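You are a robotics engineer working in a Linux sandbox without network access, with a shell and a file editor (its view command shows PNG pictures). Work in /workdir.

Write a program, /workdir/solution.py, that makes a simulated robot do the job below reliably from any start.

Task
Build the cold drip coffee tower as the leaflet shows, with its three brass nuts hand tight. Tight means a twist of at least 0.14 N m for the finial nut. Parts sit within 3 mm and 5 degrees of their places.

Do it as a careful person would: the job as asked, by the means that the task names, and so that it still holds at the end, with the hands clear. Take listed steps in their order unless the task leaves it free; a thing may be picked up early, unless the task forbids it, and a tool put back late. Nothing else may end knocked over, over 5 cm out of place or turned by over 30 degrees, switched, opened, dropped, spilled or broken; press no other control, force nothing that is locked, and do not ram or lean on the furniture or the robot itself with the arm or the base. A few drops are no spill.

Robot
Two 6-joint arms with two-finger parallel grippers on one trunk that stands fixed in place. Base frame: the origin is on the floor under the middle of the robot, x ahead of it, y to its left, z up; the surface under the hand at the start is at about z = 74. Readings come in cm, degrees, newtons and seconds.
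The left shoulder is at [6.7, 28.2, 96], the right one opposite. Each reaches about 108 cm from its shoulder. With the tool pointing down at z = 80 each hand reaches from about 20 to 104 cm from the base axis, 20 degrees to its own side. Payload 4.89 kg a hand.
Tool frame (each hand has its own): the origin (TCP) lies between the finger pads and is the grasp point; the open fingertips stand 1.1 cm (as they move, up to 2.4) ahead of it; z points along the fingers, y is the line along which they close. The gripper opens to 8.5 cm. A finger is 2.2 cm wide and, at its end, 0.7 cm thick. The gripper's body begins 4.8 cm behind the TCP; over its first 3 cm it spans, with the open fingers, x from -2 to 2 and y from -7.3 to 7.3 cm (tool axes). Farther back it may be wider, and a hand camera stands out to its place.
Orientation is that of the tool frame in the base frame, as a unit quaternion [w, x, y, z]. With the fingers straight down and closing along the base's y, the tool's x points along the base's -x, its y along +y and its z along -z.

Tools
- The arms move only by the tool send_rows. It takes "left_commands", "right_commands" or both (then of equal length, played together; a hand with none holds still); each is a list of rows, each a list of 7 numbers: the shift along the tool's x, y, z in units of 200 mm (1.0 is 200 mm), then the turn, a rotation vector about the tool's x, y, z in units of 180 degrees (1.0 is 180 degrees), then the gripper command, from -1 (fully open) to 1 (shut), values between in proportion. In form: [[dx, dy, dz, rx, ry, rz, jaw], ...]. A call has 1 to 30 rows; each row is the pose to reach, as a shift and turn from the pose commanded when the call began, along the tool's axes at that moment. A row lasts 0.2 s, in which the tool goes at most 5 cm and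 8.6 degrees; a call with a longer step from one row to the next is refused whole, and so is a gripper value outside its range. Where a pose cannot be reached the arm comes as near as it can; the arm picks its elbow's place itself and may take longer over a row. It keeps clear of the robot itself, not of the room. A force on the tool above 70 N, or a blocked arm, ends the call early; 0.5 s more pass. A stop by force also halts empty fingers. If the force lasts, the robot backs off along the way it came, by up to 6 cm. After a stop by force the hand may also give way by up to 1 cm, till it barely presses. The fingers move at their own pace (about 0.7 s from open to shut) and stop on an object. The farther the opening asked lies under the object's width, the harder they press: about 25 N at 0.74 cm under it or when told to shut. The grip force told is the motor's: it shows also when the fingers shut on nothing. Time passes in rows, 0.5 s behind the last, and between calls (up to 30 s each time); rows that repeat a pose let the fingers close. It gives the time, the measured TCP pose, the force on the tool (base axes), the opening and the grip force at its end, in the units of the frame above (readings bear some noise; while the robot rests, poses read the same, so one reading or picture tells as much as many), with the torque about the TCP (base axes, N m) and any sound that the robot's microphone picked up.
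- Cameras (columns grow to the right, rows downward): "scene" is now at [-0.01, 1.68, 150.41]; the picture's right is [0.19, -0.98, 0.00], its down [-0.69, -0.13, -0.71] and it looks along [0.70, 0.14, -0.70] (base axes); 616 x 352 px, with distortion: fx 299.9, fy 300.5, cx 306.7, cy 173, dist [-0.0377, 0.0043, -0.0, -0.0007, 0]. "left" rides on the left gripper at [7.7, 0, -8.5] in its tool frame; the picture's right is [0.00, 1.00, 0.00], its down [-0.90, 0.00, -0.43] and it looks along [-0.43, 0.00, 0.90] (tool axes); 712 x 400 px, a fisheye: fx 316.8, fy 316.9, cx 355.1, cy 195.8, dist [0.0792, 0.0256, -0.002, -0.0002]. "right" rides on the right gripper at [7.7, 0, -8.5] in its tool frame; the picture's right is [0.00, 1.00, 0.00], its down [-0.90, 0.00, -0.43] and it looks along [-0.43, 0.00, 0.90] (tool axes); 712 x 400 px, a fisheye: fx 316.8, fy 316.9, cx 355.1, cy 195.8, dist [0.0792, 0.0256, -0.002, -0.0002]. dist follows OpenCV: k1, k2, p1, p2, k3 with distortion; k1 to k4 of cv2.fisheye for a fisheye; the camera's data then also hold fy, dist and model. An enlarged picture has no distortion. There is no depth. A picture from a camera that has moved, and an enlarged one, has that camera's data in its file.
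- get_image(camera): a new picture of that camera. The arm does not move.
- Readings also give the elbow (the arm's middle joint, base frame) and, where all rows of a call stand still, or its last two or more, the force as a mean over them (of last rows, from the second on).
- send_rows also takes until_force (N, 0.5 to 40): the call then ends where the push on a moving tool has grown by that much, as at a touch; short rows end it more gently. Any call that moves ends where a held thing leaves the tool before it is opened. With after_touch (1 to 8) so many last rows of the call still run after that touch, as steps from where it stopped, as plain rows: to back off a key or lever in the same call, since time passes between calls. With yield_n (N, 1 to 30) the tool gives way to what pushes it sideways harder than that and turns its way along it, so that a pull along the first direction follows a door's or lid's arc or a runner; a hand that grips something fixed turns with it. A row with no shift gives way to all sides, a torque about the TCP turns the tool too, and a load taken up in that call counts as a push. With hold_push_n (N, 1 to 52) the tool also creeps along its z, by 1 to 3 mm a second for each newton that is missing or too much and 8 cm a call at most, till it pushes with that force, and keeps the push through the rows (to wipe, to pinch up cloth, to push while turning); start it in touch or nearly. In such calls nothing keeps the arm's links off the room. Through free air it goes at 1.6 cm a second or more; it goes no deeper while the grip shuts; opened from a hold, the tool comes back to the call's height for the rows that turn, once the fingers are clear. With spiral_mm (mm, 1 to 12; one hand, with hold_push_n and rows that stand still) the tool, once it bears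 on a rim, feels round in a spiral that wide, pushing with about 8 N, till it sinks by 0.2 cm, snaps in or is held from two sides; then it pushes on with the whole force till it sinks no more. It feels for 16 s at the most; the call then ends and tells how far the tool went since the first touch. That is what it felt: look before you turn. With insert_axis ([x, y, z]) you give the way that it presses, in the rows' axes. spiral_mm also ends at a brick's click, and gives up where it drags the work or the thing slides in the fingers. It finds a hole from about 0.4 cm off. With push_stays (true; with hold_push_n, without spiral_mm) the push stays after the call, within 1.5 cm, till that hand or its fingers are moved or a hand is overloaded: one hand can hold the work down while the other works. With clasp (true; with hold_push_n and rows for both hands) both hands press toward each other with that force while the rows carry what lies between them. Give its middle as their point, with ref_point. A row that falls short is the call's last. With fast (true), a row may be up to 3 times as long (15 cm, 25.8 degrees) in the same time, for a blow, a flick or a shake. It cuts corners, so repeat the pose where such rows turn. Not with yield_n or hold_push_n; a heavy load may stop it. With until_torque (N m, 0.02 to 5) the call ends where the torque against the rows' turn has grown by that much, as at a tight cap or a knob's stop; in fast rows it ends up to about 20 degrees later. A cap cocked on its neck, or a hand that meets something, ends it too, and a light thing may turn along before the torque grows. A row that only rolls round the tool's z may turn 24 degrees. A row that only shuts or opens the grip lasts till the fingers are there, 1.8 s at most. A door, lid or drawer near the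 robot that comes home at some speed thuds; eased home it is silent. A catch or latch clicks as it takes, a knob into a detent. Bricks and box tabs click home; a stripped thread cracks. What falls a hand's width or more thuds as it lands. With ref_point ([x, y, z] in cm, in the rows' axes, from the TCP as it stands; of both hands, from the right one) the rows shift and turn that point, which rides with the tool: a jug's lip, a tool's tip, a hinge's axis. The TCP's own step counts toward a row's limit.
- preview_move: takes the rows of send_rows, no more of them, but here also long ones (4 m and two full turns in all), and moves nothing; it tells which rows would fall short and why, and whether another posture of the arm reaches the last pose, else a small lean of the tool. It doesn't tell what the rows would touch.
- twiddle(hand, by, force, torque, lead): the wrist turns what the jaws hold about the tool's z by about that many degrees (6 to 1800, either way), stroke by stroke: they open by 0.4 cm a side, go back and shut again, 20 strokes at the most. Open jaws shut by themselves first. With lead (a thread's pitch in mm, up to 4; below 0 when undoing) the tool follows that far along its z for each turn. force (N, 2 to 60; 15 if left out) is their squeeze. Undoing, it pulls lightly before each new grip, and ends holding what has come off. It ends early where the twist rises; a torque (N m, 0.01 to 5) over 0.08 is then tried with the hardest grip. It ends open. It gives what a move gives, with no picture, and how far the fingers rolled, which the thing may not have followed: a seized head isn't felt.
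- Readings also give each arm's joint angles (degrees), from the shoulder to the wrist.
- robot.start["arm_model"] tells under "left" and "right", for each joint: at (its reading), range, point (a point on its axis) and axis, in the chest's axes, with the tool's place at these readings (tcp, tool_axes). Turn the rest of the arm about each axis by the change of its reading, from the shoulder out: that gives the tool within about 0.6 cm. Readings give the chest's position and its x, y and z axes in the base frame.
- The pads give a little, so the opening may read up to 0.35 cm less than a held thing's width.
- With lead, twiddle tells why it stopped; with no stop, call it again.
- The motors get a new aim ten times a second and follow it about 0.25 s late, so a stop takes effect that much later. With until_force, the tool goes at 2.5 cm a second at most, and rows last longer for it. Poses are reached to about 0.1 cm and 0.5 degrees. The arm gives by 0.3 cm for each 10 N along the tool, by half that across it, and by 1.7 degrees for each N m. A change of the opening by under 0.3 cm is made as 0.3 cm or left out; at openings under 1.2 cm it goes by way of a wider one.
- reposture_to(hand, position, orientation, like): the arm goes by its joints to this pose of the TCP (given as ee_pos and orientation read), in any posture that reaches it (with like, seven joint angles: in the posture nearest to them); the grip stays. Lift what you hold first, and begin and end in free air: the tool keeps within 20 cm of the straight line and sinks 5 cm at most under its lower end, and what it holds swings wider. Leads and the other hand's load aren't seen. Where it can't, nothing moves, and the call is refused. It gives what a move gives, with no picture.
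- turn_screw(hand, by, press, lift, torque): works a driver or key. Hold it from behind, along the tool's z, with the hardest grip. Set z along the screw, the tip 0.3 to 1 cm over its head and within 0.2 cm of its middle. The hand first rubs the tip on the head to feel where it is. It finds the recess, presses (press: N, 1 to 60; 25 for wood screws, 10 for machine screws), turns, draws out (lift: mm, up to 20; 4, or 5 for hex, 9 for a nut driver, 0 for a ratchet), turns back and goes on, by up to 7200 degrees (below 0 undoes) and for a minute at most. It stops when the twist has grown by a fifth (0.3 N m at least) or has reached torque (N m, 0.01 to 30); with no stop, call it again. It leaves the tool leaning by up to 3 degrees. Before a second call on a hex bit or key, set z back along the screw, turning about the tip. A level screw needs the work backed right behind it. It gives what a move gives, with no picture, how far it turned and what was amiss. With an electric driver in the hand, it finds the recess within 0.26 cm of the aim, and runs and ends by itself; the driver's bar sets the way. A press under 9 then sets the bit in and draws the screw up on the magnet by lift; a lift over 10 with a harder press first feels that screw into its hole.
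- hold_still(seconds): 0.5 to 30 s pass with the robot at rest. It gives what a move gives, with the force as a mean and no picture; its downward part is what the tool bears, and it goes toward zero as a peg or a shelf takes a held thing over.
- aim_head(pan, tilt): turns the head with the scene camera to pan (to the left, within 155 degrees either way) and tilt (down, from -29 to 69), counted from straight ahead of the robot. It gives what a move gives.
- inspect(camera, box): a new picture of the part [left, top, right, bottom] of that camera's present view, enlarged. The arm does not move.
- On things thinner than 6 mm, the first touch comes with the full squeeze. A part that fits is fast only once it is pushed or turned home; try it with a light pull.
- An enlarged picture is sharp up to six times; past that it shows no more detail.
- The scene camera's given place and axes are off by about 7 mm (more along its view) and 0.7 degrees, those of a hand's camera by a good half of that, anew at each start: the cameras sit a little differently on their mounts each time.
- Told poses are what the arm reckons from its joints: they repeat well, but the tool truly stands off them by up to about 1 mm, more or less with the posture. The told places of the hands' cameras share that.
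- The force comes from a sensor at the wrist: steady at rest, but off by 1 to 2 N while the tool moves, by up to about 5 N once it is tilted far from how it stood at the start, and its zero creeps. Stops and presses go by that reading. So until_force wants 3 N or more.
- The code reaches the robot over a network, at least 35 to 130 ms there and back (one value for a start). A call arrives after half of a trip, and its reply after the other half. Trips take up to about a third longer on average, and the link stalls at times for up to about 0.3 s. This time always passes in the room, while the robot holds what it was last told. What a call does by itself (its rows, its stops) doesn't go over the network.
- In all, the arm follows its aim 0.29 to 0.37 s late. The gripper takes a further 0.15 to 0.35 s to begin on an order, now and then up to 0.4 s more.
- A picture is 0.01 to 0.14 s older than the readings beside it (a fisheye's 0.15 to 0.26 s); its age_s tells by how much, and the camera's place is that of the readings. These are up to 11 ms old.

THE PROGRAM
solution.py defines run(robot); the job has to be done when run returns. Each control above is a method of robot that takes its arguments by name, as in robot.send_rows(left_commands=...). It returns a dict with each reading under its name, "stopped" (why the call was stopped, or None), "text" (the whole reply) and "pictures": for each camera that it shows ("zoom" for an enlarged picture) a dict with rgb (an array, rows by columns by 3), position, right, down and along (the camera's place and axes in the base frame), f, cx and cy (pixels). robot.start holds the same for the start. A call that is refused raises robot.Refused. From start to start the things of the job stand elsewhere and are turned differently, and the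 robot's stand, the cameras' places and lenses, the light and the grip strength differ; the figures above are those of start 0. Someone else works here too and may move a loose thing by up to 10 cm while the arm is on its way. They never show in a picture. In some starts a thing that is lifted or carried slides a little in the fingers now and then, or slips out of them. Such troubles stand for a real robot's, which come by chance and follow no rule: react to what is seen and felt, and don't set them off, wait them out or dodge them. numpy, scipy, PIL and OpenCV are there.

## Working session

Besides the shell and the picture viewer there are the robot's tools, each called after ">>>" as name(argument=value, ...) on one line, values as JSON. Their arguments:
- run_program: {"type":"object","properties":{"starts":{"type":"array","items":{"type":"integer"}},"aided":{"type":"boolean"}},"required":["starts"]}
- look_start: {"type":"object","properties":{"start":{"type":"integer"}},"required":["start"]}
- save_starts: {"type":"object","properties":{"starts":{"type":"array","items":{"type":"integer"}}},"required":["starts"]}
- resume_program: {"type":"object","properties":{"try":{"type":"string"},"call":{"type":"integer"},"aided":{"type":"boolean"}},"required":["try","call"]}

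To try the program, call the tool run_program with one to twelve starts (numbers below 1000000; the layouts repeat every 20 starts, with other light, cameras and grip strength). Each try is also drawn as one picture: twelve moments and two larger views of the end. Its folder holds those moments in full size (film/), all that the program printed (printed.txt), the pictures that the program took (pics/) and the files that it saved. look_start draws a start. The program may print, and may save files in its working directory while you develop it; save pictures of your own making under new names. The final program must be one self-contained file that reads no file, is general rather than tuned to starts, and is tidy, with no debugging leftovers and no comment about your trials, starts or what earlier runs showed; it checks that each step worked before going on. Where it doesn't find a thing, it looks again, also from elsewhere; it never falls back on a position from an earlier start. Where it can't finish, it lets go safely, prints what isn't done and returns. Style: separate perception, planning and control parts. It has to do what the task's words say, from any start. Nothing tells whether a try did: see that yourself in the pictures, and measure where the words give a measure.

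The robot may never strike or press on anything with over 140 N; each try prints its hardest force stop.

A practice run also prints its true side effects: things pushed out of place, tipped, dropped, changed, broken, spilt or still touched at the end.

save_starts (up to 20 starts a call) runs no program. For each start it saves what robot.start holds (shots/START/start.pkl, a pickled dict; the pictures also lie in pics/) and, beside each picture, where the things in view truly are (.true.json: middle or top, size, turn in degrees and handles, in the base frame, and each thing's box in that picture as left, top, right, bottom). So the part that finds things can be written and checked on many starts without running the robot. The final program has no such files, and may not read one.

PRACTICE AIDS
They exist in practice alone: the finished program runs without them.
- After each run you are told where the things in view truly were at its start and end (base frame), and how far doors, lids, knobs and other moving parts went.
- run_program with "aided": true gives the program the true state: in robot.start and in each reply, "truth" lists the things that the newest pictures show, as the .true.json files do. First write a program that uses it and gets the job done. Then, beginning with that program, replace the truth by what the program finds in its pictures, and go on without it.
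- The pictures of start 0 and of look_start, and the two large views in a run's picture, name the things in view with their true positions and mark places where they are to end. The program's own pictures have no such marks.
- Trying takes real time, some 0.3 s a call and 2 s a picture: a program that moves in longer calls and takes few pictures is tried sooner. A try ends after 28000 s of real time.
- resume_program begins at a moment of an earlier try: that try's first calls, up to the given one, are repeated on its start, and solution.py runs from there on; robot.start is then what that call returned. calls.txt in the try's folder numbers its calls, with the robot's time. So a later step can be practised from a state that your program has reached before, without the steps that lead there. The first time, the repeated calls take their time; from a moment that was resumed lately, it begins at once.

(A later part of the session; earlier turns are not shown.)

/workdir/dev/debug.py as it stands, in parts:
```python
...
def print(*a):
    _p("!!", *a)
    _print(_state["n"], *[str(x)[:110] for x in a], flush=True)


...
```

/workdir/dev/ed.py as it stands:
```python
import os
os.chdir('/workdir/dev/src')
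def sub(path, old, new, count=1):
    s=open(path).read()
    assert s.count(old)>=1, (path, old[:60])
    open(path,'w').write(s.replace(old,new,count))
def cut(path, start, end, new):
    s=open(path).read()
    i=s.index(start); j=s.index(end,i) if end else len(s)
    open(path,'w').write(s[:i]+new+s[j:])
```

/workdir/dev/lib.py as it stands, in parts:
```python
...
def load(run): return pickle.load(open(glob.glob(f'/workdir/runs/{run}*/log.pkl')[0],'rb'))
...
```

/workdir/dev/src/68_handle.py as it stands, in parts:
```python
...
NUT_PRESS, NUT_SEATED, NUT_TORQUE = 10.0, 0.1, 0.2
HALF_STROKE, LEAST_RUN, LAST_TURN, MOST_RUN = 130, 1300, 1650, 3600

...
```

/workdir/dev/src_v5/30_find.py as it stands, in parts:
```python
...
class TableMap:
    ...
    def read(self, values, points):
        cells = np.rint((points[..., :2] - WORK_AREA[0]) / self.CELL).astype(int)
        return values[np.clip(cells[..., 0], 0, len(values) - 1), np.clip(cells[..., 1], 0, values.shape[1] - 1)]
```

```bash
cd /workdir; grep YAW runs/036_start44/debug.txt | cut -c7-70; cat dev/src/60_hand.py; grep -n "column" dev/src/10_models.py
```

```text
 square l1:+0 s1:+1 l2:+3 s2:+3 l3:+0 s3:+0 [-0.1  0.3  0. ]
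 press l1:+0 s1:+0 l2:+3 s2:+2 l3:+0 s3:+0 [-0.5 -0.7  9.6]
 square l1:+0 s1:+0 l2:+3 s2:+3 l3:+0 s3:+0 [ 0.3  0.7 -0.5]
 press l1:+0 s1:+0 l2:+3 s2:+1 l3:+0 s3:+0 [-0.8 -0.3 10. ]
 square l1:+0 s1:+0 l2:+3 s2:+3 l3:+0 s3:+0 [-0.1  0.7 -0.2]
 press l1:+0 s1:+0 l2:+3 s2:+1 l3:+0 s3:+0 [-0.5 -0.2  9.7]
 square l1:+0 s1:+0 l2:+3 s2:+3 l3:+0 s3:+0 [0.1 0.5 0.3]
 press l1:+0 s1:+0 l2:+3 s2:+0 l3:+0 s3:+0 [-0.2  0.3  9.2]
 square l1:+0 s1:+0 l2:+3 s2:+2 l3:+0 s3:+0 [-0.3  0.1  0.1]
 press l1:+0 s1:+0 l2:+2 s2:+2 l3:+0 s3:+0 [-0.7  0.1  9.9]
 square l1:+0 s1:+0 l2:+2 s2:+2 l3:+0 s3:+0 [0.2 0.2 0.5]
 press l1:+0 s1:+0 l2:+2 s2:+1 l3:+0 s3:+0 [-0.7  0.3  9.9]
 square l1:+0 s1:+0 l2:+2 s2:+2 l3:+0 s3:+0 [-0.5  0.1  0. ]
 press l1:+0 s1:+0 l2:+2 s2:+1 l3:+0 s3:+0 [-0.3 -0.3  9.4]
 square l1:+0 s1:+0 l2:+2 s2:+2 l3:+0 s3:+0 [0.1 0.7 0. ]
 press l1:+0 s1:+0 l2:+2 s2:+1 l3:+0 s3:+0 [ 0.5 -0.3  9.8]
 square l1:+0 s1:+0 l2:+2 s2:+2 l3:+0 s3:+0 [0.  0.7 0.2]
 press l1:+0 s1:+0 l2:+2 s2:+1 l3:+0 s3:+0 [ 1.1 -0.3  9.8]
 square l1:+0 s1:+0 l2:+2 s2:-1 l3:+0 s3:+0 [0.1 0.1 0.1]
 press l1:+0 s1:+2 l2:+2 s2:+1 l3:+0 s3:+2 [-0.7  0.8  1.2]
 twist l1:+0 s1:+0 l2:-2 s2:-1 l3:-1 s3:-1
 square l1:+0 s1:+0 l2:-2 s2:-1 l3:+3 s3:+3 [-0.3  0.2  0.1]
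 press l1:+0 s1:+0 l2:-2 s2:-1 l3:+3 s3:+2 [-1.1  0.3 10. ]
 square l1:+0 s1:+0 l2:-2 s2:-1 l3:+3 s3:+3 [-0.5  0.2 -0.6]
 press l1:+0 s1:+0 l2:-1 s2:-1 l3:+3 s3:+2 [-1.   0.7 10.2]
 square l1:+0 s1:+0 l2:-1 s2:-1 l3:+2 s3:+2 [ 0.1 -0.1  0. ]
 press l1:+0 s1:+0 l2:-1 s2:-1 l3:+2 s3:+1 [-0.8  1.1 10. ]
 square l1:+0 s1:+0 l2:-1 s2:-1 l3:+2 s3:+2 [ 0.4  0.3 -0.2]
 press l1:+0 s1:+0 l2:-1 s2:-1 l3:+2 s3:+1 [-0.9  0.6 10.1]
 square l1:+0 s1:+0 l2:-1 s2:-1 l3:+1 s3:+1 [ 0.5  0.2 -0.4]
 press l1:+0 s1:+0 l2:-1 s2:-1 l3:+1 s3:+0 [-0.7  0.2 10.3]
 square l1:+0 s1:+0 l2:-1 s2:-1 l3:+1 s3:+1 [ 0.2 -0.2 -0.3]
 press l1:+0 s1:+0 l2:-1 s2:-1 l3:+1 s3:+0 [-1.   0.9  9.9]
 square l1:+0 s1:+0 l2:-1 s2:-1 l3:+1 s3:+0 [ 0.2 -0.1  0. ]
 press l1:+0 s1:+0 l2:-1 s2:-1 l3:+1 s3:+0 [-0.9  0.3 10. ]
 square l1:+0 s1:+0 l2:-1 s2:-1 l3:+0 s3:+0 [ 0.   0.1 -0.4]
 press l1:+0 s1:+0 l2:+0 s2:-1 l3:+0 s3:-1 [-0.4  1.1  9.4]
 square l1:+0 s1:+0 l2:+0 s2:-1 l3:+0 s3:-1 [ 0.6  0.  -0.2]
 press l1:+0 s1:+0 l2:+0 s2:-1 l3:+0 s3:-1 [-1.   0.6  9.4]
 square l1:+0 s1:+0 l2:+0 s2:-1 l3:+0 s3:-2 [ 0.5  0.  -0.7]
 press l1:+0 s1:+0 l2:+0 s2:+0 l3:+0 s3:-2 [ 0.6 -0.1  0. ]
 twist l1:+1 s1:+1 l2:-1 s2:+0 l3:-2 s3:-2
 square l1:+4 s1:+4 l2:-1 s2:-1 l3:-2 s3:-2 [ 0.4  0.3 -0.1]
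 press l1:+4 s1:+3 l2:-1 s2:-1 l3:-2 s3:-2 [-0.2  0.5 10.6]
 square l1:+4 s1:+3 l2:-1 s2:-1 l3:-2 s3:-2 [ 0.4  0.4 -0.5]
 press l1:+3 s1:+3 l2:-1 s2:-1 l3:-2 s3:-3 [0.1 0.3 8.8]
 square l1:+3 s1:+3 l2:-1 s2:-1 l3:-2 s3:-2 [ 0.5 -0.4 -0.5]
 press l1:+3 s1:+3 l2:-1 s2:-1 l3:-2 s3:-3 [-0.4  0.1 10.7]
 square l1:+3 s1:+2 l2:-1 s2:-1 l3:-2 s3:-2 [ 0.1 -0.1 -0.5]
 press l1:+3 s1:+1 l2:-1 s2:-1 l3:-2 s3:-2 [-0.8 -0.6 10.3]
 square l1:+3 s1:+3 l2:-1 s2:-1 l3:-2 s3:-2 [ 1.   0.3 -0.4]
 press l1:+3 s1:+3 l2:-1 s2:-1 l3:-2 s3:-3 [-0.5  0.5  8.6]
 square l1:+3 s1:+3 l2:-1 s2:-1 l3:-2 s3:-2 [ 0.3  0.6 -1.1]
 press l1:+3 s1:+2 l2:-1 s2:-1 l3:-2 s3:-2 [-0.3 -0.7  8.8]
 square l1:+3 s1:+0 l2:-1 s2:-1 l3:-2 s3:-2 [-0.2 -0.1 -0.6]
 press l1:+3 s1:+0 l2:-1 s2:-1 l3:-2 s3:-2 [ 0.  -0.4  8.8]
 square l1:+3 s1:+0 l2:-1 s2:-1 l3:-2 s3:-2 [ 0.3 -0.1 -0.7]
 press l1:+3 s1:+0 l2:-1 s2:-1 l3:-2 s3:-2 [-0.6 -0.1 10.3]
 square l1:+3 s1:+3 l2:-1 s2:-1 l3:-2 s3:-2 [ 0.8  0.  -0.7]
 press l1:+3 s1:+3 l2:-1 s2:-1 l3:-2 s3:-3 [-0.2  0.6  8.2]
 square l1:+3 s1:+3 l2:-1 s2:-1 l3:-2 s3:-3 [ 0.3  0.2 -0.9]
 press l1:+3 s1:+4 l2:+0 s2:+0 l3:-2 s3:-2 [0.3 1.  0.7]
 twist l1:+2 s1:+3 l2:+0 s2:-1 l3:-2 s3:-2


# ======================================================================================
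# Control
# ======================================================================================

ROW_UNITS = np.repeat([20.0, 180.0], 3)
ROWS_A_CALL = 30
TOUCH = 4.0


def paced(tools, stride):
    """Poses for rows along a way: they start and end softly and shift by the stride at most."""
    steps = np.array([step_values(inverse(a) @ b) for a, b in zip(tools, tools[1:])])
    lengths = np.maximum(np.linalg.norm(steps[:, :3], axis=1) / stride, np.linalg.norm(steps[:, 3:], axis=1) / 7)
    marks = np.r_[0, np.cumsum(lengths + 1e-6)]
    if marks[-1] < 0.01:
        return [tools[-1]]
    pace = np.arange(1, math.ceil(marks[-1]) + 4)
    pace = np.minimum(np.minimum(pace, pace[::-1]), 4)
    places = np.interp(np.cumsum(pace) / pace.sum() * marks[-1], marks, np.arange(len(tools)))
    firsts = np.minimum(places.astype(int), len(tools) - 2)
    return [between(tools[first], tools[first + 1], place - first) for first, place in zip(firsts, places)]


class Hand:
    """One arm's moves, its gripper and its camera.

    While the hand holds a thing, move is the move under way and hold is the thing's pose in the tool's frame.
    """

    def __init__(self, robot, name):
        self.robot, self.name, self.reply = robot, name, robot.start
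        self.opening, self.move, self.hold = WIDE_OPEN, None, None
        self.lens, self.mount = robot.start["pictures"][name], np.eye(4)
        self.camera = inverse(self.tool) @ camera_pose(self.lens)

    def reading(self, what):
        return np.array(self.reply[f"{self.name}_{what}"], float)

    @property
    def tool(self):
        pose = shift(*self.reading("ee_pos"))
        pose[:3, :3] = Rotation.from_quat(np.roll(self.reading("orientation"), -1)).as_matrix()
        return pose

    @property
    def width(self):
        return float(self.reading("width"))

    def send(self, tools, **options):
        """Plays a row for each tool pose; returns why that was stopped, or None."""
        jaw, origin = float(np.clip(1 - 2 * self.opening / WIDE_OPEN, -1, 1)), self.tool
        for first in range(0, len(tools), ROWS_A_CALL):
            some = tools[first:first + ROWS_A_CALL]
            rows = [[*map(float, step_values(inverse(origin) @ tool) / ROW_UNITS), jaw] for tool in some]
            self.reply, origin = self.robot.send_rows(**{f"{self.name}_commands": rows}, **options), some[-1]
            if self.reply["stopped"]:
                break
        if self.move:
            self.check_hold()
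        return self.reply["stopped"]

    def check_hold(self):
        """Lets the held thing's pose ride along, and raises a setback if it has slipped out."""
        thing, grasp = self.move.thing, self.move.grasp
        thing.pose = self.tool @ self.hold
        if self.width < grasp.width - grasp.slack - 0.2:
            self.move = None
            raise Setback(f"the {thing.kind} slipped out of the fingers", thing)

    def follow(self, legs, stride):
        """Goes through free air along legs of tool poses, and comes to rest."""
        tools = [tool for leg in legs for tool in paced(leg, stride)]
        stop = self.send(tools + tools[-1:] * 2)
        if stop and self.move:
            self.send([self.tool] * 3)
        if stop:
            raise Setback(stop)

    def glide(self, *goals, stride=1.5):
        """Goes straight to one goal after the other."""
        self.follow(list(zip((self.tool, *goals), goals)), stride)

    def feel(self, goal, stride):
        """Goes straight toward a goal, but no farther than to a touch; returns why it stopped."""
        count = math.ceil(max(np.linalg.norm(place_of(goal - self.tool)) / stride, 1))
        return self.send([between(self.tool, goal, share) for share in np.linspace(0, 1, count + 1)[1:]] + [goal],
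                         until_force=TOUCH)

    def roll(self, angles, **options):
        """Turns the tool about its axis through these angles, clockwise for a nut; returns why it stopped."""
        return self.send(self.tool @ turns(2, np.array(angles, float)), **options)

    def twist(self, torque):
        """Gives a nut a short turn and opens; tells whether the twist rose to the torque."""
        self.reply = self.robot.twiddle(hand=self.name, by=90, lead=1.0, torque=torque)
        self.opening = self.width
        return "torque" in (self.reply["stopped"] or "")

    def grip(self, opening):
        self.opening = min(opening, WIDE_OPEN)
        self.send([self.tool])

    def zoom(self, box):
        picture = self.robot.inspect(camera=self.name, box=[int(side) for side in box])["pictures"]["zoom"]
        return View(picture, self.tool, self.width, self.mount)

    def look(self, points):
        """An enlarged picture that takes in these points."""
        lens = self.lens
        x, y, z = carry(inverse(self.tool @ self.mount @ self.camera), points).T
        angle = np.arctan2(np.hypot(x, y), z)
        bent = angle * np.polyval([*lens["dist"][::-1], 1], angle ** 2)
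        pixels = lens["f"] * bent[:, None] * unit(np.c_[x, y]) + (lens["cx"], lens["cy"])
        size = np.array(lens["rgb"].shape[1::-1])
        low, high = np.clip(pixels.min(0) - 8, 0, size - 20), np.clip(pixels.max(0) + 8, 20, size)
        return self.zoom([*low, *high])


class Hands:
    """Both hands, and their ways through the room. One works while the other waits at home."""

    def __init__(self, robot, room):
        self.named, self.room = {name: Hand(robot, name) for name in HANDS}, room

    def __iter__(self):
        return iter(self.named.values())

    def travel(self, hand, goal):
        """Takes a hand, and the thing that it holds, to a pose."""
        if not self.room.things:
            legs = [self.room.arms[hand.name].sweep(hand.tool, goal)]
        elif hand.move:
            held = hand.move.thing
            legs = self.room.imagined([held]).route(hand.name, hand.tool, goal, hand.width,
                                                    carry(inverse(hand.tool), held.outline(80)))
        else:
            legs = self.room.route(hand.name, hand.tool, goal, max(hand.opening, hand.width))
        if legs is None:
            raise Setback(f"the {hand.name} arm finds no free way")
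        hand.follow(legs, 4.0)

    def send_home(self, hand):
        if apart(hand.tool, HOMES[hand.name]) > 2:
            self.travel(hand, HOMES[hand.name])

    def turn_to(self, name):
        """The hand of this name, with the other one out of its way."""
        self.send_home(self.named[HANDS[name == "left"]])
        return self.named[name]

    def reach(self, name, goal):
        hand = self.turn_to(name)
        self.travel(hand, goal)
        return hand
111:# The foot and the shelves have their origin on the tower's axis; the columns stand round it.
114:RACK_SEATS = [("long column" if y > 0 else "studded column", shift(x, y, 1.0))
136:    "long column": slab(2, 2, 0, 11.8, WALNUT) + tenon(11.8, 14.5, WALNUT),
137:    "studded column": (slab(2, 2, 0, 10, WALNUT) + tenon(10, 11.2, BRASS)
```

```bash
cd /workdir; ls runs/034_start44 | head -20; python - <<'E'
import json,glob
f=sorted(glob.glob('/workdir/shots/0/pics/*.true.json'))[0]
d=json.load(open(f)); d=d if isinstance(d,list) else d.get('things',d)
print(d[:3])
E
sed -n 100,150p dev/src/10_models.py; grep -n "twist\|TEXT.*roll\|STOP" runs/034_start44/debug.txt | head -20
```

```text
calls.txt
debug.txt
film
film.png
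log.pkl
pics
printed.txt
solution.py
[{'name': 'tower foot', 'centre': [82.9, 18.0, 75.7], 'size': [16.0, 14.6, 3.5], 'yaw': -90.0, 'tilt': 0, 'foot_top_z': [74.0, 77.5], 'box': [234, 266, 327, 342]}, {'name': 'long column', 'centre': [78.9, -16.2, 82.2], 'size': [2.0, 2.0, 14.5], 'yaw': -84.0, 'tilt': 0, 'foot_top_z': [75.0, 89.5], 'box': [26, 261, 108, 349]}, {'name': 'studded column', 'centre': [72.9, -16.8, 81.2], 'size': [2.0, 2.0, 12.4], 'yaw': -84.0, 'tilt': 0, 'foot_top_z': [75.0, 87.4], 'box': [19, 236, 89, 303]}]
    return drawn(np.array([(x0, y0, z), (x1, y0, z), (x1, y1, z), (x0, y1, z)]), [UP] * 4)


def tenon(low, high, material):
    return block(1.0, 1.0, [(0, low), (0, high - 0.25), (0.11, high)], material)


def total(shapes):
    return sum(shapes, Shape())


# The foot and the shelves have their origin on the tower's axis; the columns stand round it.
POSTS = [shift(0, 6.25), shift(-5.41, -3.125), shift(5.41, -3.125)]
FOOT_MIDDLE, SHELF_MIDDLE = shift(y=0.98), shift(y=1.55)
RACK_SEATS = [("long column" if y > 0 else "studded column", shift(x, y, 1.0))
              for y in (3.0, -3.0) for x in (-5.2, 0.0, 5.2)]


def foot_shape():
    arc = [(0.19 * (1 - math.sin(a)), 0.19 * (1 - math.cos(a))) for a in np.radians(np.arange(0, 91, 15))]
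    outline = [(inset, 0.42 + rise) for inset, rise in arc] + [(inset, 2 - rise) for inset, rise in arc[::-1]]
    corners = np.array([(7.96, -7.26, 1.94), (7.96, 7.26, 1.94), (-7.96, 7.26, 1.94), (-7.96, -7.26, 1.94)])
    plate = (block(16, 14.6, outline, BLACK) + drawn(corners, ring(1, 0, 4) - 0.1 * UP)).at(FOOT_MIDDLE)
    rim = lathe([(4.19, 2), (4.18, 2), (4.18, 2.42), (4.1, 2.5), (3.94, 2.3), (3.94, 2), (3.93, 2)], BRASS)
    return plate + rim + total(tenon(2, 3.5, BRASS).at(post) for post in POSTS)


def shelf_shape():
    shape = slab(14.4, 13, 0, 1.2, WALNUT).at(SHELF_MIDDLE)
    shape.faces = shape.faces[np.hypot(shape.faces[:, 0], shape.faces[:, 1]) > 2.3]
    return shape + circle(2.07, 1.2) + total(rectangle(-0.59, -0.59, 0.59, 0.59, 1.2).at(post) for post in POSTS)


SHAPES = {
    "foot": foot_shape(),
    "shelf": shelf_shape(),
    "long column": slab(2, 2, 0, 11.8, WALNUT) + tenon(11.8, 14.5, WALNUT),
    "studded column": (slab(2, 2, 0, 10, WALNUT) + tenon(10, 11.2, BRASS)
                       + lathe([(0.3, 11.2), (0.3, 12.3), (0.22, 12.4), (0, 12.4)], BRASS)),
    "carafe": (lathe([(0, 0), (3.8, 0.05), (3.8, 3), (2.38, 5.95)], GLASS)
               + lathe([(2.38, 7.3), (2.38, 7.95), (2.05, 7.95), (2.05, 7.3)], GLASS)
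               + lathe([(2.38, 5.95), (2.6, 5.95), (2.6, 7.3), (2.38, 7.3), (2.38, 5.95)], BEECH)),
    "funnel": lathe([(0, 0), (1.85, 0), (1.97, 0.12), (1.97, 0.9), (2.7, 0.9), (2.7, 2), (2.4, 2),
                     (0.5, 0.9), (0.5, 0)], CHINA),
    "filter holder": lathe([(0, 0), (1.82, 0), (1.97, 0.15), (1.97, 1.5), (3, 1.55), (3, 3.08), (2.77, 3.1),
                            (2.65, 2.98), (2.65, 1.9), (0.4, 1.9), (0.3, 1.4)], BLACK) + circle(3.01, 1.9, False),
    "filter disc": lathe([(0, 0), (2.47, 0), (2.57, 0.1), (2.57, 0.3), (2.47, 0.4), (0.6, 0.4), (0.6, 2.1),
                          (0.5, 2.2), (0, 2.2)], STEEL) + circle(2.2, 0.4),
    "barrel": lathe([(2.3, 0), (2.6, 0), (2.6, 5.78), (2.3, 5.78), (2.3, 0), (2.6, 0)], AMBER),
    "spreader": lathe([(0, 0), (2.1, 0), (2.2, 0.1), (2.2, 0.7), (2.7, 0.75), (2.7, 1.68), (2.48, 1.7),
                       (2.4, 1.62), (2.4, 1), (0.5, 1), (0.4, 0.6)], STEEL) + circle(2.71, 1, False),
257:   STOP 437 send_rows stopped in row 8 (left hand): the torque grew by the amount asked; the commanded pose is now the measured one
261:   STOP 442 twiddle the twist at the wrist rose to the torque asked for
262:   TEXT 442 fingers rolled: 12.0 | strokes: 2
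263:   twist#442 True at [ 67.62  21.76 102.96] tilt 0.3 w 3.36
306:   STOP 525 send_rows stopped in row 7 (left hand): the torque grew by the amount asked; the commanded pose is now the measured one
310:   STOP 530 twiddle the twist at the wrist rose to the torque asked for
311:   TEXT 530 fingers rolled: 7.0 | strokes: 2
312:   twist#530 True at [ 64.86  11.25 102.89] tilt 0.4 w 3.24
355:   STOP 613 send_rows stopped in row 8 (left hand): the torque grew by the amount asked; the commanded pose is now the measured one
359:   STOP 618 twiddle the twist at the wrist rose to the torque asked for
360:   TEXT 618 fingers rolled: 8.0 | strokes: 2
361:   twist#618 True at [ 75.38  14.04 102.88] tilt 0.7 w 3.28
```

```bash
cd /workdir; python - <<'E'
exec(open('/workdir/dev/ed.py').read())
sub('68_handle.py','130, 1300, 1650, 3600','130, 1300, 1950, 3600')
E
grep -n "LAST_TURN" dev/src/*.py; bash dev/build.sh; awk 'length>120{print FILENAME": "FNR}' dev/src/*.py; cp -r dev/src dev/src_v6
```

```text
dev/src/68_handle.py:5:HALF_STROKE, LEAST_RUN, LAST_TURN, MOST_RUN = 130, 1300, 1950, 3600
dev/src/68_handle.py:170:        arm, pace = self.room.arms[hand.name], 10 if self.runs[nut] < LAST_TURN else 6
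2537 solution.py
```

>>> run_program(starts=[45,46,47,48,49,52,70,54])

```text
start 45: the program ran to its end; ended at 1780 s after 626 calls; force stops 0; side effects: none; picture: runs/037_start45/film.png
truly, at the start (base frame, cm): tower foot middle [85.5, 10.2, 75.7], turned -1.0 degrees; long column middle [81.8, -20.6, 82.2], turned -103.0 degrees; studded column middle [75.9, -19.2, 81.2], turned -103.0 degrees; long column middle [80.6, -25.6, 82.2], turned -103.0 degrees; studded column middle [74.7, -24.2, 81.2], turned -103.0 degrees; long column middle [79.4, -30.7, 82.2], turned -103.0 degrees; studded column middle [73.6, -29.3, 81.2], turned -103.0 degrees; tower shelf middle [75.6, 38.8, 76.0], turned -3.0 degrees; tower shelf middle [93.8, 37.6, 75.9], turned 178.0 degrees; carafe middle [79.7, 52.9, 78.0], turned 66.0 degrees; carafe funnel middle [61.8, 46.4, 75.0], turned 7.0 degrees; filter holder middle [60.9, 35.7, 75.5], turned 7.0 degrees; filter disc middle [70.3, 27.6, 75.1], turned 85.0 degrees; amber grounds barrel middle [92.7, -15.2, 76.9], turned -158.0 degrees; drip spreader middle [66.2, -23.5, 74.8], turned 0.0 degrees; drip valve middle [69.8, -2.3, 75.7], turned 180.0 degrees
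truly, at the end (base frame, cm): tower foot middle [73.6, 8.8, 75.7], turned -27.0 degrees; long column middle [76.5, 2.7, 83.2], turned 154.0 degrees; studded column middle [67.0, 7.6, 95.2], turned 154.0 degrees; long column middle [66.9, 7.6, 83.2], turned 153.0 degrees; studded column middle [76.5, 2.7, 95.2], turned 157.0 degrees; long column middle [76.0, 13.5, 83.2], turned -26.0 degrees; studded column middle [76.0, 13.5, 95.2], turned -25.0 degrees; tower shelf middle [73.9, 9.3, 88.4], turned -27.0 degrees; tower shelf middle [73.9, 9.3, 99.6], turned -27.0 degrees; carafe middle [73.2, 7.9, 80.0], turned 29.0 degrees; carafe funnel middle [73.1, 8.0, 84.1], turned -30.0 degrees; filter holder middle [73.1, 7.9, 89.0], turned 0.0 degrees; filter disc middle [73.2, 8.0, 90.5], turned 57.0 degrees; amber grounds barrel middle [73.2, 7.9, 92.7], turned -156.0 degrees; drip spreader middle [73.2, 7.8, 95.7], turned 23.0 degrees; drip valve middle [73.2, 7.9, 100.5], turned 151.0 degrees
626 The tower stands, with its three nuts tight.

start 46: the program ran to its end; ended at 1715 s after 632 calls; force stops 0; side effects: none; picture: runs/037_start46/film.png
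truly, at the start (base frame, cm): tower foot middle [88.7, 5.2, 75.7], turned -94.0 degrees; long column middle [84.8, -13.5, 82.2], turned -51.0 degrees; studded column middle [80.1, -17.3, 81.2], turned -51.0 degrees; long column middle [88.0, -17.6, 82.2], turned -51.0 degrees; studded column middle [83.3, -21.3, 81.2], turned -51.0 degrees; long column middle [91.2, -21.6, 82.2], turned -51.0 degrees; studded column middle [86.6, -25.4, 81.2], turned -51.0 degrees; tower shelf middle [68.0, 31.8, 76.0], turned -172.0 degrees; tower shelf middle [94.3, 32.7, 76.0], turned 63.0 degrees; carafe middle [90.3, 55.0, 78.0], turned -10.0 degrees; carafe funnel middle [80.5, 43.9, 75.0], turned -102.0 degrees; filter holder middle [68.4, 51.0, 75.5], turned -72.0 degrees; filter disc middle [99.8, -8.7, 75.1], turned -84.0 degrees; amber grounds barrel middle [67.7, -37.4, 76.9], turned 165.0 degrees; drip spreader middle [77.3, -34.8, 74.8], turned -159.0 degrees; drip valve middle [73.8, 7.4, 75.7], turned -155.0 degrees
truly, at the end (base frame, cm): tower foot middle [78.2, 6.1, 75.7], turned -55.0 degrees; long column middle [77.9, -0.7, 83.2], turned -55.0 degrees; studded column middle [82.5, 9.1, 95.2], turned -54.0 degrees; long column middle [71.7, 8.1, 83.2], turned -54.0 degrees; studded column middle [77.9, -0.7, 95.2], turned -54.0 degrees; long column middle [82.5, 9.1, 83.2], turned -54.0 degrees; studded column middle [71.7, 8.2, 95.2], turned -53.0 degrees; tower shelf middle [78.6, 6.4, 99.6], turned -55.0 degrees; tower shelf middle [78.6, 6.4, 88.4], turned -55.0 degrees; carafe middle [77.4, 5.5, 80.0], turned -46.0 degrees; carafe funnel middle [77.3, 5.5, 84.1], turned -127.0 degrees; filter holder middle [77.3, 5.6, 89.0], turned -118.0 degrees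; filter disc middle [77.3, 5.5, 90.5], turned -59.0 degrees; amber grounds barrel middle [77.3, 5.5, 92.7], turned -160.0 degrees; drip spreader middle [77.3, 5.5, 95.7], turned -115.0 degrees; drip valve middle [77.3, 5.5, 100.5], turned -160.0 degrees
632 The tower stands, with its three nuts tight.

start 47: the program ran to its end; ended at 1954 s after 699 calls; force stops 0; side effects: none; picture: runs/037_start47/film.png
truly, at the start (base frame, cm): tower foot middle [83.5, 16.5, 75.7], turned -89.0 degrees; long column middle [82.5, -13.1, 82.2], turned -82.0 degrees; studded column middle [76.6, -13.9, 81.2], turned -82.0 degrees; long column middle [83.2, -18.3, 82.2], turned -82.0 degrees; studded column middle [77.3, -19.1, 81.2], turned -82.0 degrees; long column middle [83.9, -23.4, 82.2], turned -82.0 degrees; studded column middle [78.0, -24.2, 81.2], turned -82.0 degrees; tower shelf middle [72.4, 43.4, 76.0], turned -85.0 degrees; tower shelf middle [93.5, 39.5, 76.0], turned 72.0 degrees; carafe middle [99.6, 58.5, 78.0], turned 7.0 degrees; carafe funnel middle [86.5, 54.1, 75.0], turned 77.0 degrees; filter holder middle [67.6, 57.0, 75.5], turned -79.0 degrees; filter disc middle [69.0, -17.3, 75.1], turned -14.0 degrees; amber grounds barrel middle [70.0, -1.3, 76.9], turned 55.0 degrees; drip spreader middle [93.0, -23.9, 74.8], turned -21.0 degrees; drip valve middle [100.6, 3.2, 75.7], turned 35.0 degrees
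truly, at the end (base frame, cm): tower foot middle [73.7, 10.6, 75.7], turned -107.0 degrees; long column middle [71.3, 17.0, 83.2], turned -107.0 degrees; studded column middle [71.3, 16.9, 95.2], turned -107.0 degrees; long column middle [78.7, 9.0, 83.2], turned -104.0 degrees; studded column middle [78.7, 9.0, 95.2], turned -100.0 degrees; long column middle [68.2, 6.6, 83.2], turned 70.0 degrees; studded column middle [68.2, 6.6, 95.2], turned 69.0 degrees; tower shelf middle [74.2, 10.4, 88.4], turned -107.0 degrees; tower shelf middle [74.2, 10.4, 99.6], turned -107.0 degrees; carafe middle [72.8, 10.9, 80.0], turned -20.0 degrees; carafe funnel middle [72.8, 10.9, 84.1], turned 49.0 degrees; filter holder middle [72.7, 10.9, 89.0], turned -126.0 degrees; filter disc middle [72.7, 10.8, 90.5], turned 23.0 degrees; amber grounds barrel middle [72.8, 10.9, 92.7], turned 57.0 degrees; drip spreader middle [72.8, 10.8, 95.7], turned 2.0 degrees; drip valve middle [72.7, 10.9, 100.5], turned -152.0 degrees
132 Setback: the long column slipped out of the fingers
335 Setback: the shelf slipped out of the fingers
457 Setback: the fingers didn't get hold of the nut
699 The tower stands, with its three nuts tight.

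start 48: the program ran to its end; ended at 1815 s after 654 calls; force stops 0; side effects: none; picture: runs/037_start48/film.png
truly, at the start (base frame, cm): tower foot middle [87.7, 3.8, 75.7], turned -90.0 degrees; long column middle [85.6, -27.2, 82.2], turned -87.0 degrees; studded column middle [79.6, -27.5, 81.2], turned -87.0 degrees; long column middle [85.9, -32.4, 82.2], turned -87.0 degrees; studded column middle [79.9, -32.7, 81.2], turned -87.0 degrees; long column middle [86.2, -37.5, 82.2], turned -87.0 degrees; studded column middle [80.3, -37.9, 81.2], turned -87.0 degrees; tower shelf middle [67.0, 31.6, 75.5], turned -97.0 degrees; tower shelf middle [85.2, 24.0, 76.0], turned -160.0 degrees; carafe middle [90.4, 41.2, 78.0], turned 25.0 degrees; carafe funnel middle [79.4, 39.5, 75.0], turned 145.0 degrees; filter holder middle [63.7, 46.0, 75.5], turned 104.0 degrees; filter disc middle [65.9, 3.6, 75.1], turned -168.0 degrees; amber grounds barrel middle [73.3, -45.4, 76.9], turned -82.0 degrees; drip spreader middle [104.9, -8.0, 74.8], turned 1.0 degrees; drip valve middle [68.5, -32.1, 75.7], turned 109.0 degrees
truly, at the end (base frame, cm): tower foot middle [75.0, -8.1, 75.7], turned -101.0 degrees; long column middle [70.0, -12.7, 83.2], turned -10.0 degrees; studded column middle [72.0, -2.1, 95.2], turned 79.0 degrees; long column middle [72.0, -2.1, 83.3], turned -11.0 degrees; studded column middle [80.2, -9.1, 95.2], turned -11.0 degrees; long column middle [80.2, -9.1, 83.3], turned -11.0 degrees; studded column middle [70.0, -12.7, 95.2], turned -9.0 degrees; tower shelf middle [75.6, -8.2, 99.6], turned -100.0 degrees; tower shelf middle [75.6, -8.2, 88.4], turned -101.0 degrees; carafe middle [74.1, -8.0, 80.0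], turned -16.0 degrees; carafe funnel middle [74.0, -7.9, 84.1], turned 104.0 degrees; filter holder middle [74.1, -8.0, 89.1], turned 72.0 degrees; filter disc middle [74.0, -8.0, 90.5], turned -179.0 degrees; amber grounds barrel middle [74.1, -8.0, 92.7], turned -56.0 degrees; drip spreader middle [74.1, -8.0, 95.8], turned 20.0 degrees; drip valve middle [68.5, -32.1, 75.7], turned 109.0 degrees
174 Setback: the long column slipped out of the fingers
451 Setback: the nut slipped out of the fingers
473 Setback: the nut slipped out of the fingers
653 Stopped: no arm finds a way to fit the nut
654 Not done: nut, valve, water glass, lid

start 49: the program ran to its end; ended at 1893 s after 675 calls; force stops 0; side effects: none; picture: runs/037_start49/film.png
truly, at the start (base frame, cm): tower foot middle [86.7, 18.9, 75.7], turned -88.0 degrees; long column middle [83.7, -13.6, 82.2], turned -82.0 degrees; studded column middle [77.7, -14.4, 81.2], turned -82.0 degrees; long column middle [84.3, -18.8, 82.2], turned -82.0 degrees; studded column middle [78.4, -19.6, 81.2], turned -82.0 degrees; long column middle [85.0, -23.9, 82.2], turned -82.0 degrees; studded column middle [79.1, -24.7, 81.2], turned -82.0 degrees; tower shelf middle [69.3, 38.4, 76.0], turned 170.0 degrees; tower shelf middle [87.9, 38.9, 76.0], turned -90.0 degrees; carafe middle [85.3, 56.9, 78.0], turned -32.0 degrees; carafe funnel middle [95.4, 51.8, 75.0], turned -76.0 degrees; filter holder middle [70.0, 57.3, 75.5], turned -178.0 degrees; filter disc middle [68.8, 7.0, 75.1], turned 171.0 degrees; amber grounds barrel middle [94.7, -5.8, 76.9], turned 56.0 degrees; drip spreader middle [65.2, -25.3, 74.8], turned -1.0 degrees; drip valve middle [81.1, -3.3, 75.7],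 turned 180.0 degrees
truly, at the end (base frame, cm): tower foot middle [73.1, 9.6, 75.7], turned -104.0 degrees; long column middle [70.5, 15.8, 83.2], turned -104.0 degrees; studded column middle [78.3, 8.3, 95.2], turned -14.0 degrees; long column middle [78.3, 8.4, 83.2], turned -103.0 degrees; studded column middle [70.5, 15.8, 95.2], turned -14.0 degrees; long column middle [67.9, 5.4, 83.2], turned 77.0 degrees; studded column middle [67.9, 5.4, 95.2], turned 77.0 degrees; tower shelf middle [73.8, 9.5, 99.6], turned -104.0 degrees; tower shelf middle [73.7, 9.5, 88.4], turned -104.0 degrees; carafe middle [72.2, 9.9, 80.0], turned -66.0 degrees; carafe funnel middle [72.1, 9.9, 84.1], turned -130.0 degrees; filter holder middle [72.2, 9.9, 89.0], turned 138.0 degrees; filter disc middle [72.1, 9.8, 90.5], turned 167.0 degrees; amber grounds barrel middle [72.1, 9.9, 92.7], turned 72.0 degrees; drip spreader middle [72.1, 9.8, 95.7], turned 24.0 degrees; drip valve middle [72.2, 9.8, 100.5], turned 165.0 degrees
514 Setback: the nut isn't where it should be
675 The tower stands, with its three nuts tight.

start 52: the program ran to its end; ended at 1061 s after 390 calls; force stops 0; side effects: none; picture: runs/037_start52/film.png
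truly, at the start (base frame, cm): tower foot middle [82.4, 10.7, 75.7], turned 93.0 degrees; long column middle [91.4, -19.1, 82.2], turned -71.0 degrees; studded column middle [85.7, -21.1, 81.2], turned -71.0 degrees; long column middle [93.0, -24.1, 82.2], turned -71.0 degrees; studded column middle [87.3, -26.0, 81.2], turned -71.0 degrees; long column middle [94.7, -29.0, 82.2], turned -71.0 degrees; studded column middle [89.0, -30.9, 81.2], turned -71.0 degrees; tower shelf middle [68.0, 33.6, 76.0], turned -20.0 degrees; tower shelf middle [88.2, 33.6, 76.0], turned 92.0 degrees; carafe middle [83.3, 47.5, 78.0], turned -166.0 degrees; carafe funnel middle [79.7, 61.3, 75.0], turned -129.0 degrees; filter holder middle [68.4, 57.6, 75.5], turned -60.0 degrees; filter disc middle [94.2, -8.8, 75.1], turned -135.0 degrees; amber grounds barrel middle [67.7, 8.0, 76.9], turned -60.0 degrees; drip spreader middle [65.9, -21.3, 74.8], turned -77.0 degrees; drip valve middle [70.3, -7.9, 75.7], turned 128.0 degrees
truly, at the end (base frame, cm): tower foot middle [73.9, 9.2, 75.7], turned 98.0 degrees; long column middle [68.6, 8.5, 83.2], turned 8.0 degrees; studded column middle [85.7, -21.1, 81.2], turned -71.0 degrees; long column middle [78.7, 4.4, 83.3], turned 98.0 degrees; studded column middle [87.3, -26.0, 81.2], turned -71.0 degrees; long column middle [77.2, 15.2, 83.3], turned -82.0 degrees; studded column middle [89.0, -30.9, 81.2], turned -71.0 degrees; tower shelf middle [68.0, 33.6, 76.0], turned -20.0 degrees; tower shelf middle [73.3, 9.2, 88.4], turned 98.0 degrees; carafe middle [74.8, 9.3, 80.0], turned 172.0 degrees; carafe funnel middle [74.8, 9.4, 84.1], turned -161.0 degrees; filter holder middle [85.8, 29.9, 75.5], turned -178.0 degrees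; filter disc middle [94.2, -8.8, 75.1], turned -135.0 degrees; amber grounds barrel middle [78.5, -9.2, 76.9], turned -80.0 degrees; drip spreader middle [65.9, -21.3, 74.8], turned -77.0 degrees; drip valve middle [70.3, -7.9, 75.7], turned 128.0 degrees
188 Setback: the fingers didn't get hold of the filter holder
208 Setback: the filter holder slipped out of the fingers
388 Stopped: the filter holder can't be found
390 Not done: filter holder, filter disc, barrel, spreader, studded column, studded column, studded column, shelf, nut, nut,

start 70: the program ran to its end; ended at 2160 s after 826 calls; force stops 0; side effects: none; picture: runs/037_start70/film.png
truly, at the start (base frame, cm): tower foot middle [100.1, 3.3, 75.7], turned 64.0 degrees; long column middle [87.1, -32.3, 82.2], turned -109.0 degrees; studded column middle [81.4, -30.4, 81.2], turned -109.0 degrees; long column middle [85.4, -37.2, 82.2], turned -109.0 degrees; studded column middle [79.7, -35.3, 81.2], turned -109.0 degrees; long column middle [83.7, -42.2, 82.2], turned -109.0 degrees; studded column middle [78.1, -40.2, 81.2], turned -109.0 degrees; tower shelf middle [69.8, 20.8, 76.0], turned -180.0 degrees; tower shelf middle [91.0, 23.0, 76.0], turned -90.0 degrees; carafe middle [88.2, 36.6, 78.0], turned -25.0 degrees; carafe funnel middle [71.4, 40.4, 75.0], turned -100.0 degrees; filter holder middle [86.3, 50.1, 75.5], turned 65.0 degrees; filter disc middle [66.3, -41.5, 75.1], turned -98.0 degrees; amber grounds barrel middle [110.8, -18.3, 76.9], turned -120.0 degrees; drip spreader middle [70.8, -13.2, 74.8], turned -53.0 degrees; drip valve middle [91.3, -20.6, 75.7], turned 88.0 degrees
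truly, at the end (base frame, cm): tower foot middle [70.9, 0.0, 75.7], turned 109.0 degrees; long column middle [65.9, -1.7, 83.2], turned -161.0 degrees; studded column middle [65.8, -1.7, 95.2], turned -158.0 degrees; long column middle [76.4, -3.8, 83.2], turned -71.0 degrees; studded column middle [73.0, 6.4, 95.2], turned -71.0 degrees; long column middle [73.0, 6.4, 83.2], turned 18.0 degrees; studded column middle [76.4, -3.8, 95.2], turned 20.0 degrees; tower shelf middle [70.3, -0.2, 88.4], turned 109.0 degrees; tower shelf middle [70.3, -0.2, 99.6], turned 109.0 degrees; carafe middle [71.7, 0.3, 80.0], turned -55.0 degrees; carafe funnel middle [71.8, 0.4, 84.1], turned -131.0 degrees; filter holder middle [71.8, 0.3, 89.0], turned 4.0 degrees; filter disc middle [71.8, 0.3, 90.5], turned -49.0 degrees; amber grounds barrel middle [71.7, 0.2, 92.7], turned -21.0 degrees; drip spreader middle [71.7, 0.2, 95.7], turned -104.0 degrees; drip valve middle [71.7, 0.3, 100.5], turned 97.0 degrees
50 Setback: the nut slipped out of the fingers
138 Setback: the fingers didn't get hold of the foot
826 The tower stands, with its three nuts tight.

start 54: the program ran to its end; ended at 1060 s after 394 calls; force stops 0; side effects: cd shelf0 on the floor; picture: runs/037_start54/film.png
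truly, at the start (base frame, cm): tower foot middle [78.4, 20.0, 75.7], turned -91.0 degrees; long column middle [81.3, -9.4, 82.2], turned -72.0 degrees; studded column middle [75.6, -11.3, 81.2], turned -72.0 degrees; long column middle [82.9, -14.4, 82.2], turned -72.0 degrees; studded column middle [77.2, -16.3, 81.2], turned -72.0 degrees; long column middle [84.5, -19.3, 82.2], turned -72.0 degrees; studded column middle [78.8, -21.2, 81.2], turned -72.0 degrees; tower shelf middle [70.0, 37.0, 76.0], turned -90.0 degrees; tower shelf middle [87.8, 38.0, 76.0], turned -88.0 degrees; carafe middle [77.6, 53.8, 78.0], turned -94.0 degrees; carafe funnel middle [65.3, 51.8, 75.0], turned 117.0 degrees; filter holder middle [92.7, 53.2, 75.5], turned 127.0 degrees; filter disc middle [94.5, -17.9, 75.1], turned -9.0 degrees; amber grounds barrel middle [65.8, 5.9, 76.9], turned -40.0 degrees; drip spreader middle [90.4, -30.5, 74.8], turned 153.0 degrees; drip valve middle [95.9, 15.2, 75.7], turned -68.0 degrees
truly, at the end (base frame, cm): tower foot middle [71.8, 15.3, 75.7], turned -100.0 degrees; long column middle [77.0, 14.3, 83.2], turned -10.0 degrees; studded column middle [76.9, 14.3, 95.2], turned -10.0 degrees; long column middle [68.7, 21.3, 83.3], turned -10.0 degrees; studded column middle [68.7, 21.3, 95.2], turned -100.0 degrees; long column middle [66.7, 10.7, 83.2], turned 80.0 degrees; studded column middle [66.7, 10.7, 95.2], turned 80.0 degrees; tower shelf middle [32.2, 24.7, 0.6], turned -104.0 degrees; tower shelf middle [72.4, 15.2, 88.4], turned -100.0 degrees; carafe middle [70.9, 15.4, 80.0], turned -127.0 degrees; carafe funnel middle [70.8, 15.4, 84.1], turned 90.0 degrees; filter holder middle [70.8, 15.4, 89.1], turned 96.0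 degrees; filter disc middle [70.9, 15.5, 90.5], turned 25.0 degrees; amber grounds barrel middle [70.8, 15.4, 92.7], turned -31.0 degrees; drip spreader middle [70.8, 15.4, 95.8], turned -168.0 degrees; drip valve middle [95.9, 15.2, 75.7], turned -68.0 degrees
107 Setback: the carafe slipped out of the fingers
350 Setback: the shelf slipped out of the fingers
392 Stopped: no arm finds a way to fit the shelf
394 Not done: shelf, nut, nut, nut, valve, water glass, lid
```

```bash
cd /workdir; python dev/summ.py runs/037*; cat dev/brief.sh
```

```text
037_start45 stock min 0.33 | P:nut l15 | tow s#74foo(0.64;0.53) s#74foo(0.86;0.52) s#74foo(1.41;0.20) s#74foo(1.29;0.06) | tow s#83foo(0.75;0.51) s#83foo(0.78;0.53) s#83foo(1.46;0.21) s#83foo(1.34;0.11) | tow s#92foo(0.71;0.54) s#92foo(0.88;0.57) s#92foo(1.45;0.18) s#92foo(1.35;0.11) | cara l | funn l | long r | long r | long r15 | shel l | hold l | disc l15 | barr r | spre r | stud r | stud r | stud r15 p1.4 . | shel l p1.1 ... | nut l15 | T 2161 +13.0 | nut l15 | T 2156 +7.0 | nut r15 | T 2151 +26.0 | valv r15 | glas r15 h#600(-0.1,-0.1,0.1;0.37) | lid l15 !!The tower stands, with its three nuts ti!! 

037_start46 stock min 0.27 | P:valv r | tow s#75foo(0.64;0.66) s#75foo(1.32;0.26) s#75foo(0.43;0.08) | tow s#84foo(0.61;0.72) s#84foo(0.74;0.72) s#84foo(1.23;0.22) s#84foo(1.24;0.10) | tow s#93foo(0.84;0.77) s#93foo(1.42;0.25) s#93foo(1.68;0.09) | cara l | funn l | long r | long r | long r15 | shel l | hold l | disc r30 | barr r | spre r15 | stud r | stud r | stud r15 | shel l | nut l15 | T 2164 +14.0 | nut l15 | T 2157 +30.0 | nut r15 | T 2171 +8.0 | valv r15 | P:glas l-45 | glas l15 | lid l15 !!The tower stands, with its three nuts ti!! 

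037_start47 stock min 0.29 | P:nut l15 | tow s#72foo(0.75;0.69) s#72foo(0.66;0.69) s#72foo(1.78;0.35) s#72foo(0.66;0.07) | tow s#81foo(0.77;0.70) s#81foo(0.66;0.70) s#81foo(1.69;0.28) s#81foo(0.91;0.07) | tow s#92foo(1.02;0.63) s#92foo(1.48;0.19) | cara l15 | funn l | long r THUD !!the long column slipped out of the finge!! | long r | long r | long r15 | shel l h#205(-0.1,0.1,0.6;0.86) | hold l | disc r15 | barr r15 | spre r15 | stud r h#284(-0.1,0.0,0.4;0.68) | stud r15 | stud l15 | shel l THUD !!the shelf slipped out of the fingers!! | shel l | nut l15 | T 2165 +13.0 | nut r15 !!the fingers didn't get hold of the nut!! | nut r15 | T 2165 +8.0 | nut r15 | T 2159 +8.0 | P:valv r-38 | valv r15 | glas l15 | lid l15 !!The tower stands, with its three nuts ti!! 

037_start48 stock min 0.24 | P:nut r-15 | P:nut r15 | tow s#90foo(0.62;0.64) s#90foo(0.85;0.64) s#90foo(1.85;0.25) s#90foo(1.37;0.10) | tow s#99foo(0.97;0.65) s#99foo(1.79;0.20) s#99foo(1.33;0.10) | tow s#108foo(1.01;0.64) s#108foo(1.76;0.16) s#108foo(1.06;0.07) | tow s#117foo(0.96;0.64) s#117foo(1.77;0.18) s#117foo(1.20;0.08) | cara l | funn l | long r | long r THUD !!the long column slipped out of the finge!! | long r | long r | shel l | hold l | disc r15 | barr r | P:stud r | P:stud r | P:stud r | P:glas r30 h#338(0.4,-0.0,0.5;0.65) | P:spre r-45 | spre r | stud r h#385(-0.1,0.0,0.3;0.79) | stud r | stud r | shel l | nut r15 THUD !!the nut slipped out of the fingers!! | P:nut r-45 !!the nut slipped out of the fingers!! | nut l15 | T 2163 +13.0 | nut r-15 | T 2157 +8.0 !!Stopped: no arm finds a way to fit the n!! !!Not done: nut, valve, water glass, lid!! 

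037_start49 stock min 0.3 | P:disc r15 | P:lid l | tow s#89foo(0.83;0.70) s#89foo(1.69;0.31) s#89foo(1.69;0.06) | tow s#98foo(0.79;0.71) s#98foo(0.72;0.71) s#98foo(1.80;0.26) s#98foo(1.76;0.05) | tow s#107foo(0.98;0.72) s#107foo(1.77;0.30) s#107foo(1.49;0.05) | tow s#118foo(0.61;0.51) s#118foo(0.93;0.48) s#118foo(1.65;0.15) s#118foo(1.48;0.06) | cara l | funn l15 | long r | long r | long r | shel l s#203foo*(0.28;0.65) | hold l | disc r15 | barr r15 | spre r | stud r | stud l15 | stud r15 s#325she*(0.26;0.80) | shel l s#335she*(0.27;0.91) | nut l15 | T 2168 +13.0 | nut r15 | T 2162 +8.0 | nut l15 s#514nut(0.95;0.00) !!the nut isn't where it should be!! | nut r15 | T 2163 +8.0 | valv r15 | P:glas l-45 h#636(-1.1,0.0,1.1;0.65) p-1.5 | glas l | lid l15 !!The tower stands, with its three nuts ti!! 

037_start52 stock min 0.3 | P:barr r | tow s#74foo(0.67;0.68) s#74foo(0.89;0.68) s#74foo(0.20;0.15) s#74foo(1.29;0.14) | tow s#83foo(0.62;0.67) s#83foo(0.90;0.68) s#83foo(0.05;0.16) s#83foo(1.32;0.16) | cara l | funn l | long r | long r | long r15 | shel l | hold l !!the fingers didn't get hold of the filte!! | hold l !!the filter holder slipped out of the fin!! s#222fil(0.12;0.26) s#226fil(0.24;0.31) s#230fil(0.93;0.32) s#234fil(0.84;0.33) s#251fil(0.63;0.29) s#255fil(0.58;0.29) s#269fil(0.70;0.35) s#273fil(0.65;0.36) s#277fil(0.90;0.28) s#281fil(0.42;0.34) s#285fil(0.85;0.34) s#289fil(0.85;0.35) s#328fil(1.33;0.23) s#332fil(1.19;0.16) s#336fil(1.10;0.18) s#340fil(1.40;0.17) s#344fil(0.23;0.14) s#348fil(0.62;0.21) s#369fil(0.01;0.13) s#373fil(1.18;0.17) s#377fil(0.89;0.18) s#381fil(1.20;0.06) s#384fil(0.87;0.15) s#388fil(1.11;0.18) !!Stopped: the filter holder can't be foun!! !!Not done: filter holder, filter disc, ba!! 

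037_start54 stock min 0.28 | P:barr r h#59(-0.0,-0.0,0.8;0.77) | P:nut l30 | tow s#91foo(0.79;0.69) s#91foo(0.66;0.68) s#91foo(1.89;0.37) s#91foo(1.28;0.09) | tow s#100foo(0.98;0.69) s#100foo(1.85;0.55) s#100foo(1.84;0.13) | cara l !!the carafe slipped out of the fingers!! | cara l | funn l | long r | long l15 | long r15 | shel l p2.6 . | hold l | disc r15 h#249(0.2,-0.1,0.6;0.81) | barr l | spre r15 | stud r | stud l | stud l15 p0.4 | shel l !!the shelf slipped out of the fingers!! THUD s#388she(0.58;0.39) !!Stopped: no arm finds a way to fit the s!! !!Not done: shelf, nut, nut, nut, valve, w!! 

037_start70 stock min 0.29 | P:nut l15 !!the nut slipped out of the fingers!! | P:nut r-15 | P:glas r15 | P:nut l15 | tow s#122foo(1.34;0.65) s#122foo(0.73;0.30) s#122foo(0.61;0.22) | tow s#131foo(1.56;0.62) s#131foo(1.50;0.58) s#131foo(0.65;0.20) | tow !!the fingers didn't get hold of the foot!! | tow s#161foo(1.53;0.56) s#161foo(1.49;0.51) s#161foo(0.89;0.19) | tow s#170foo(1.27;0.50) s#170foo(1.34;0.58) s#170foo(0.71;0.12) | tow s#179foo(1.34;0.66) s#179foo(1.51;0.47) s#179foo(0.60;0.16) | tow s#188foo(1.29;0.68) s#188foo(1.57;0.49) s#188foo(0.53;0.14) | tow s#197foo(1.19;0.68) s#197foo(1.53;0.34) s#197foo(0.74;0.15) | cara l h#205(-0.1,0.1,1.5;0.35) p-0.3 | funn l | long r s#236foo*(0.26;0.55) | long r | long r | shel l s#277foo*(0.29;0.66) p2.9 .... | hold l h#309(0.0,0.1,0.0;0.37) | disc r15 s#326she*(0.32;0.90) | P:stud r | P:stud r | P:stud r | P:stud r | P:stud r | P:barr r-52 | barr r | spre r15 | stud r | stud r p0.2 | stud r | shel l s#506she*(0.33;0.87) p1.1 ..... | nut r15 s#543she*(0.32;0.83) | T 2167 +15.0 | nut l15 | T s#633nut*(0.29;0.93) 2165 +30.0 | nut r15 | T 2160 +9.0 | valv r | glas r | lid r15 !!The tower stands, with its three nuts ti!! 

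# brief.sh RUNDIR : the log without noise
sed -E 's/(left|right) joints allow a turn about the tool.s z of: \[[^]]*\]( \| )?//g' $1/debug.txt | grep -v -E '^   TEXT [0-9]+ *$'
```

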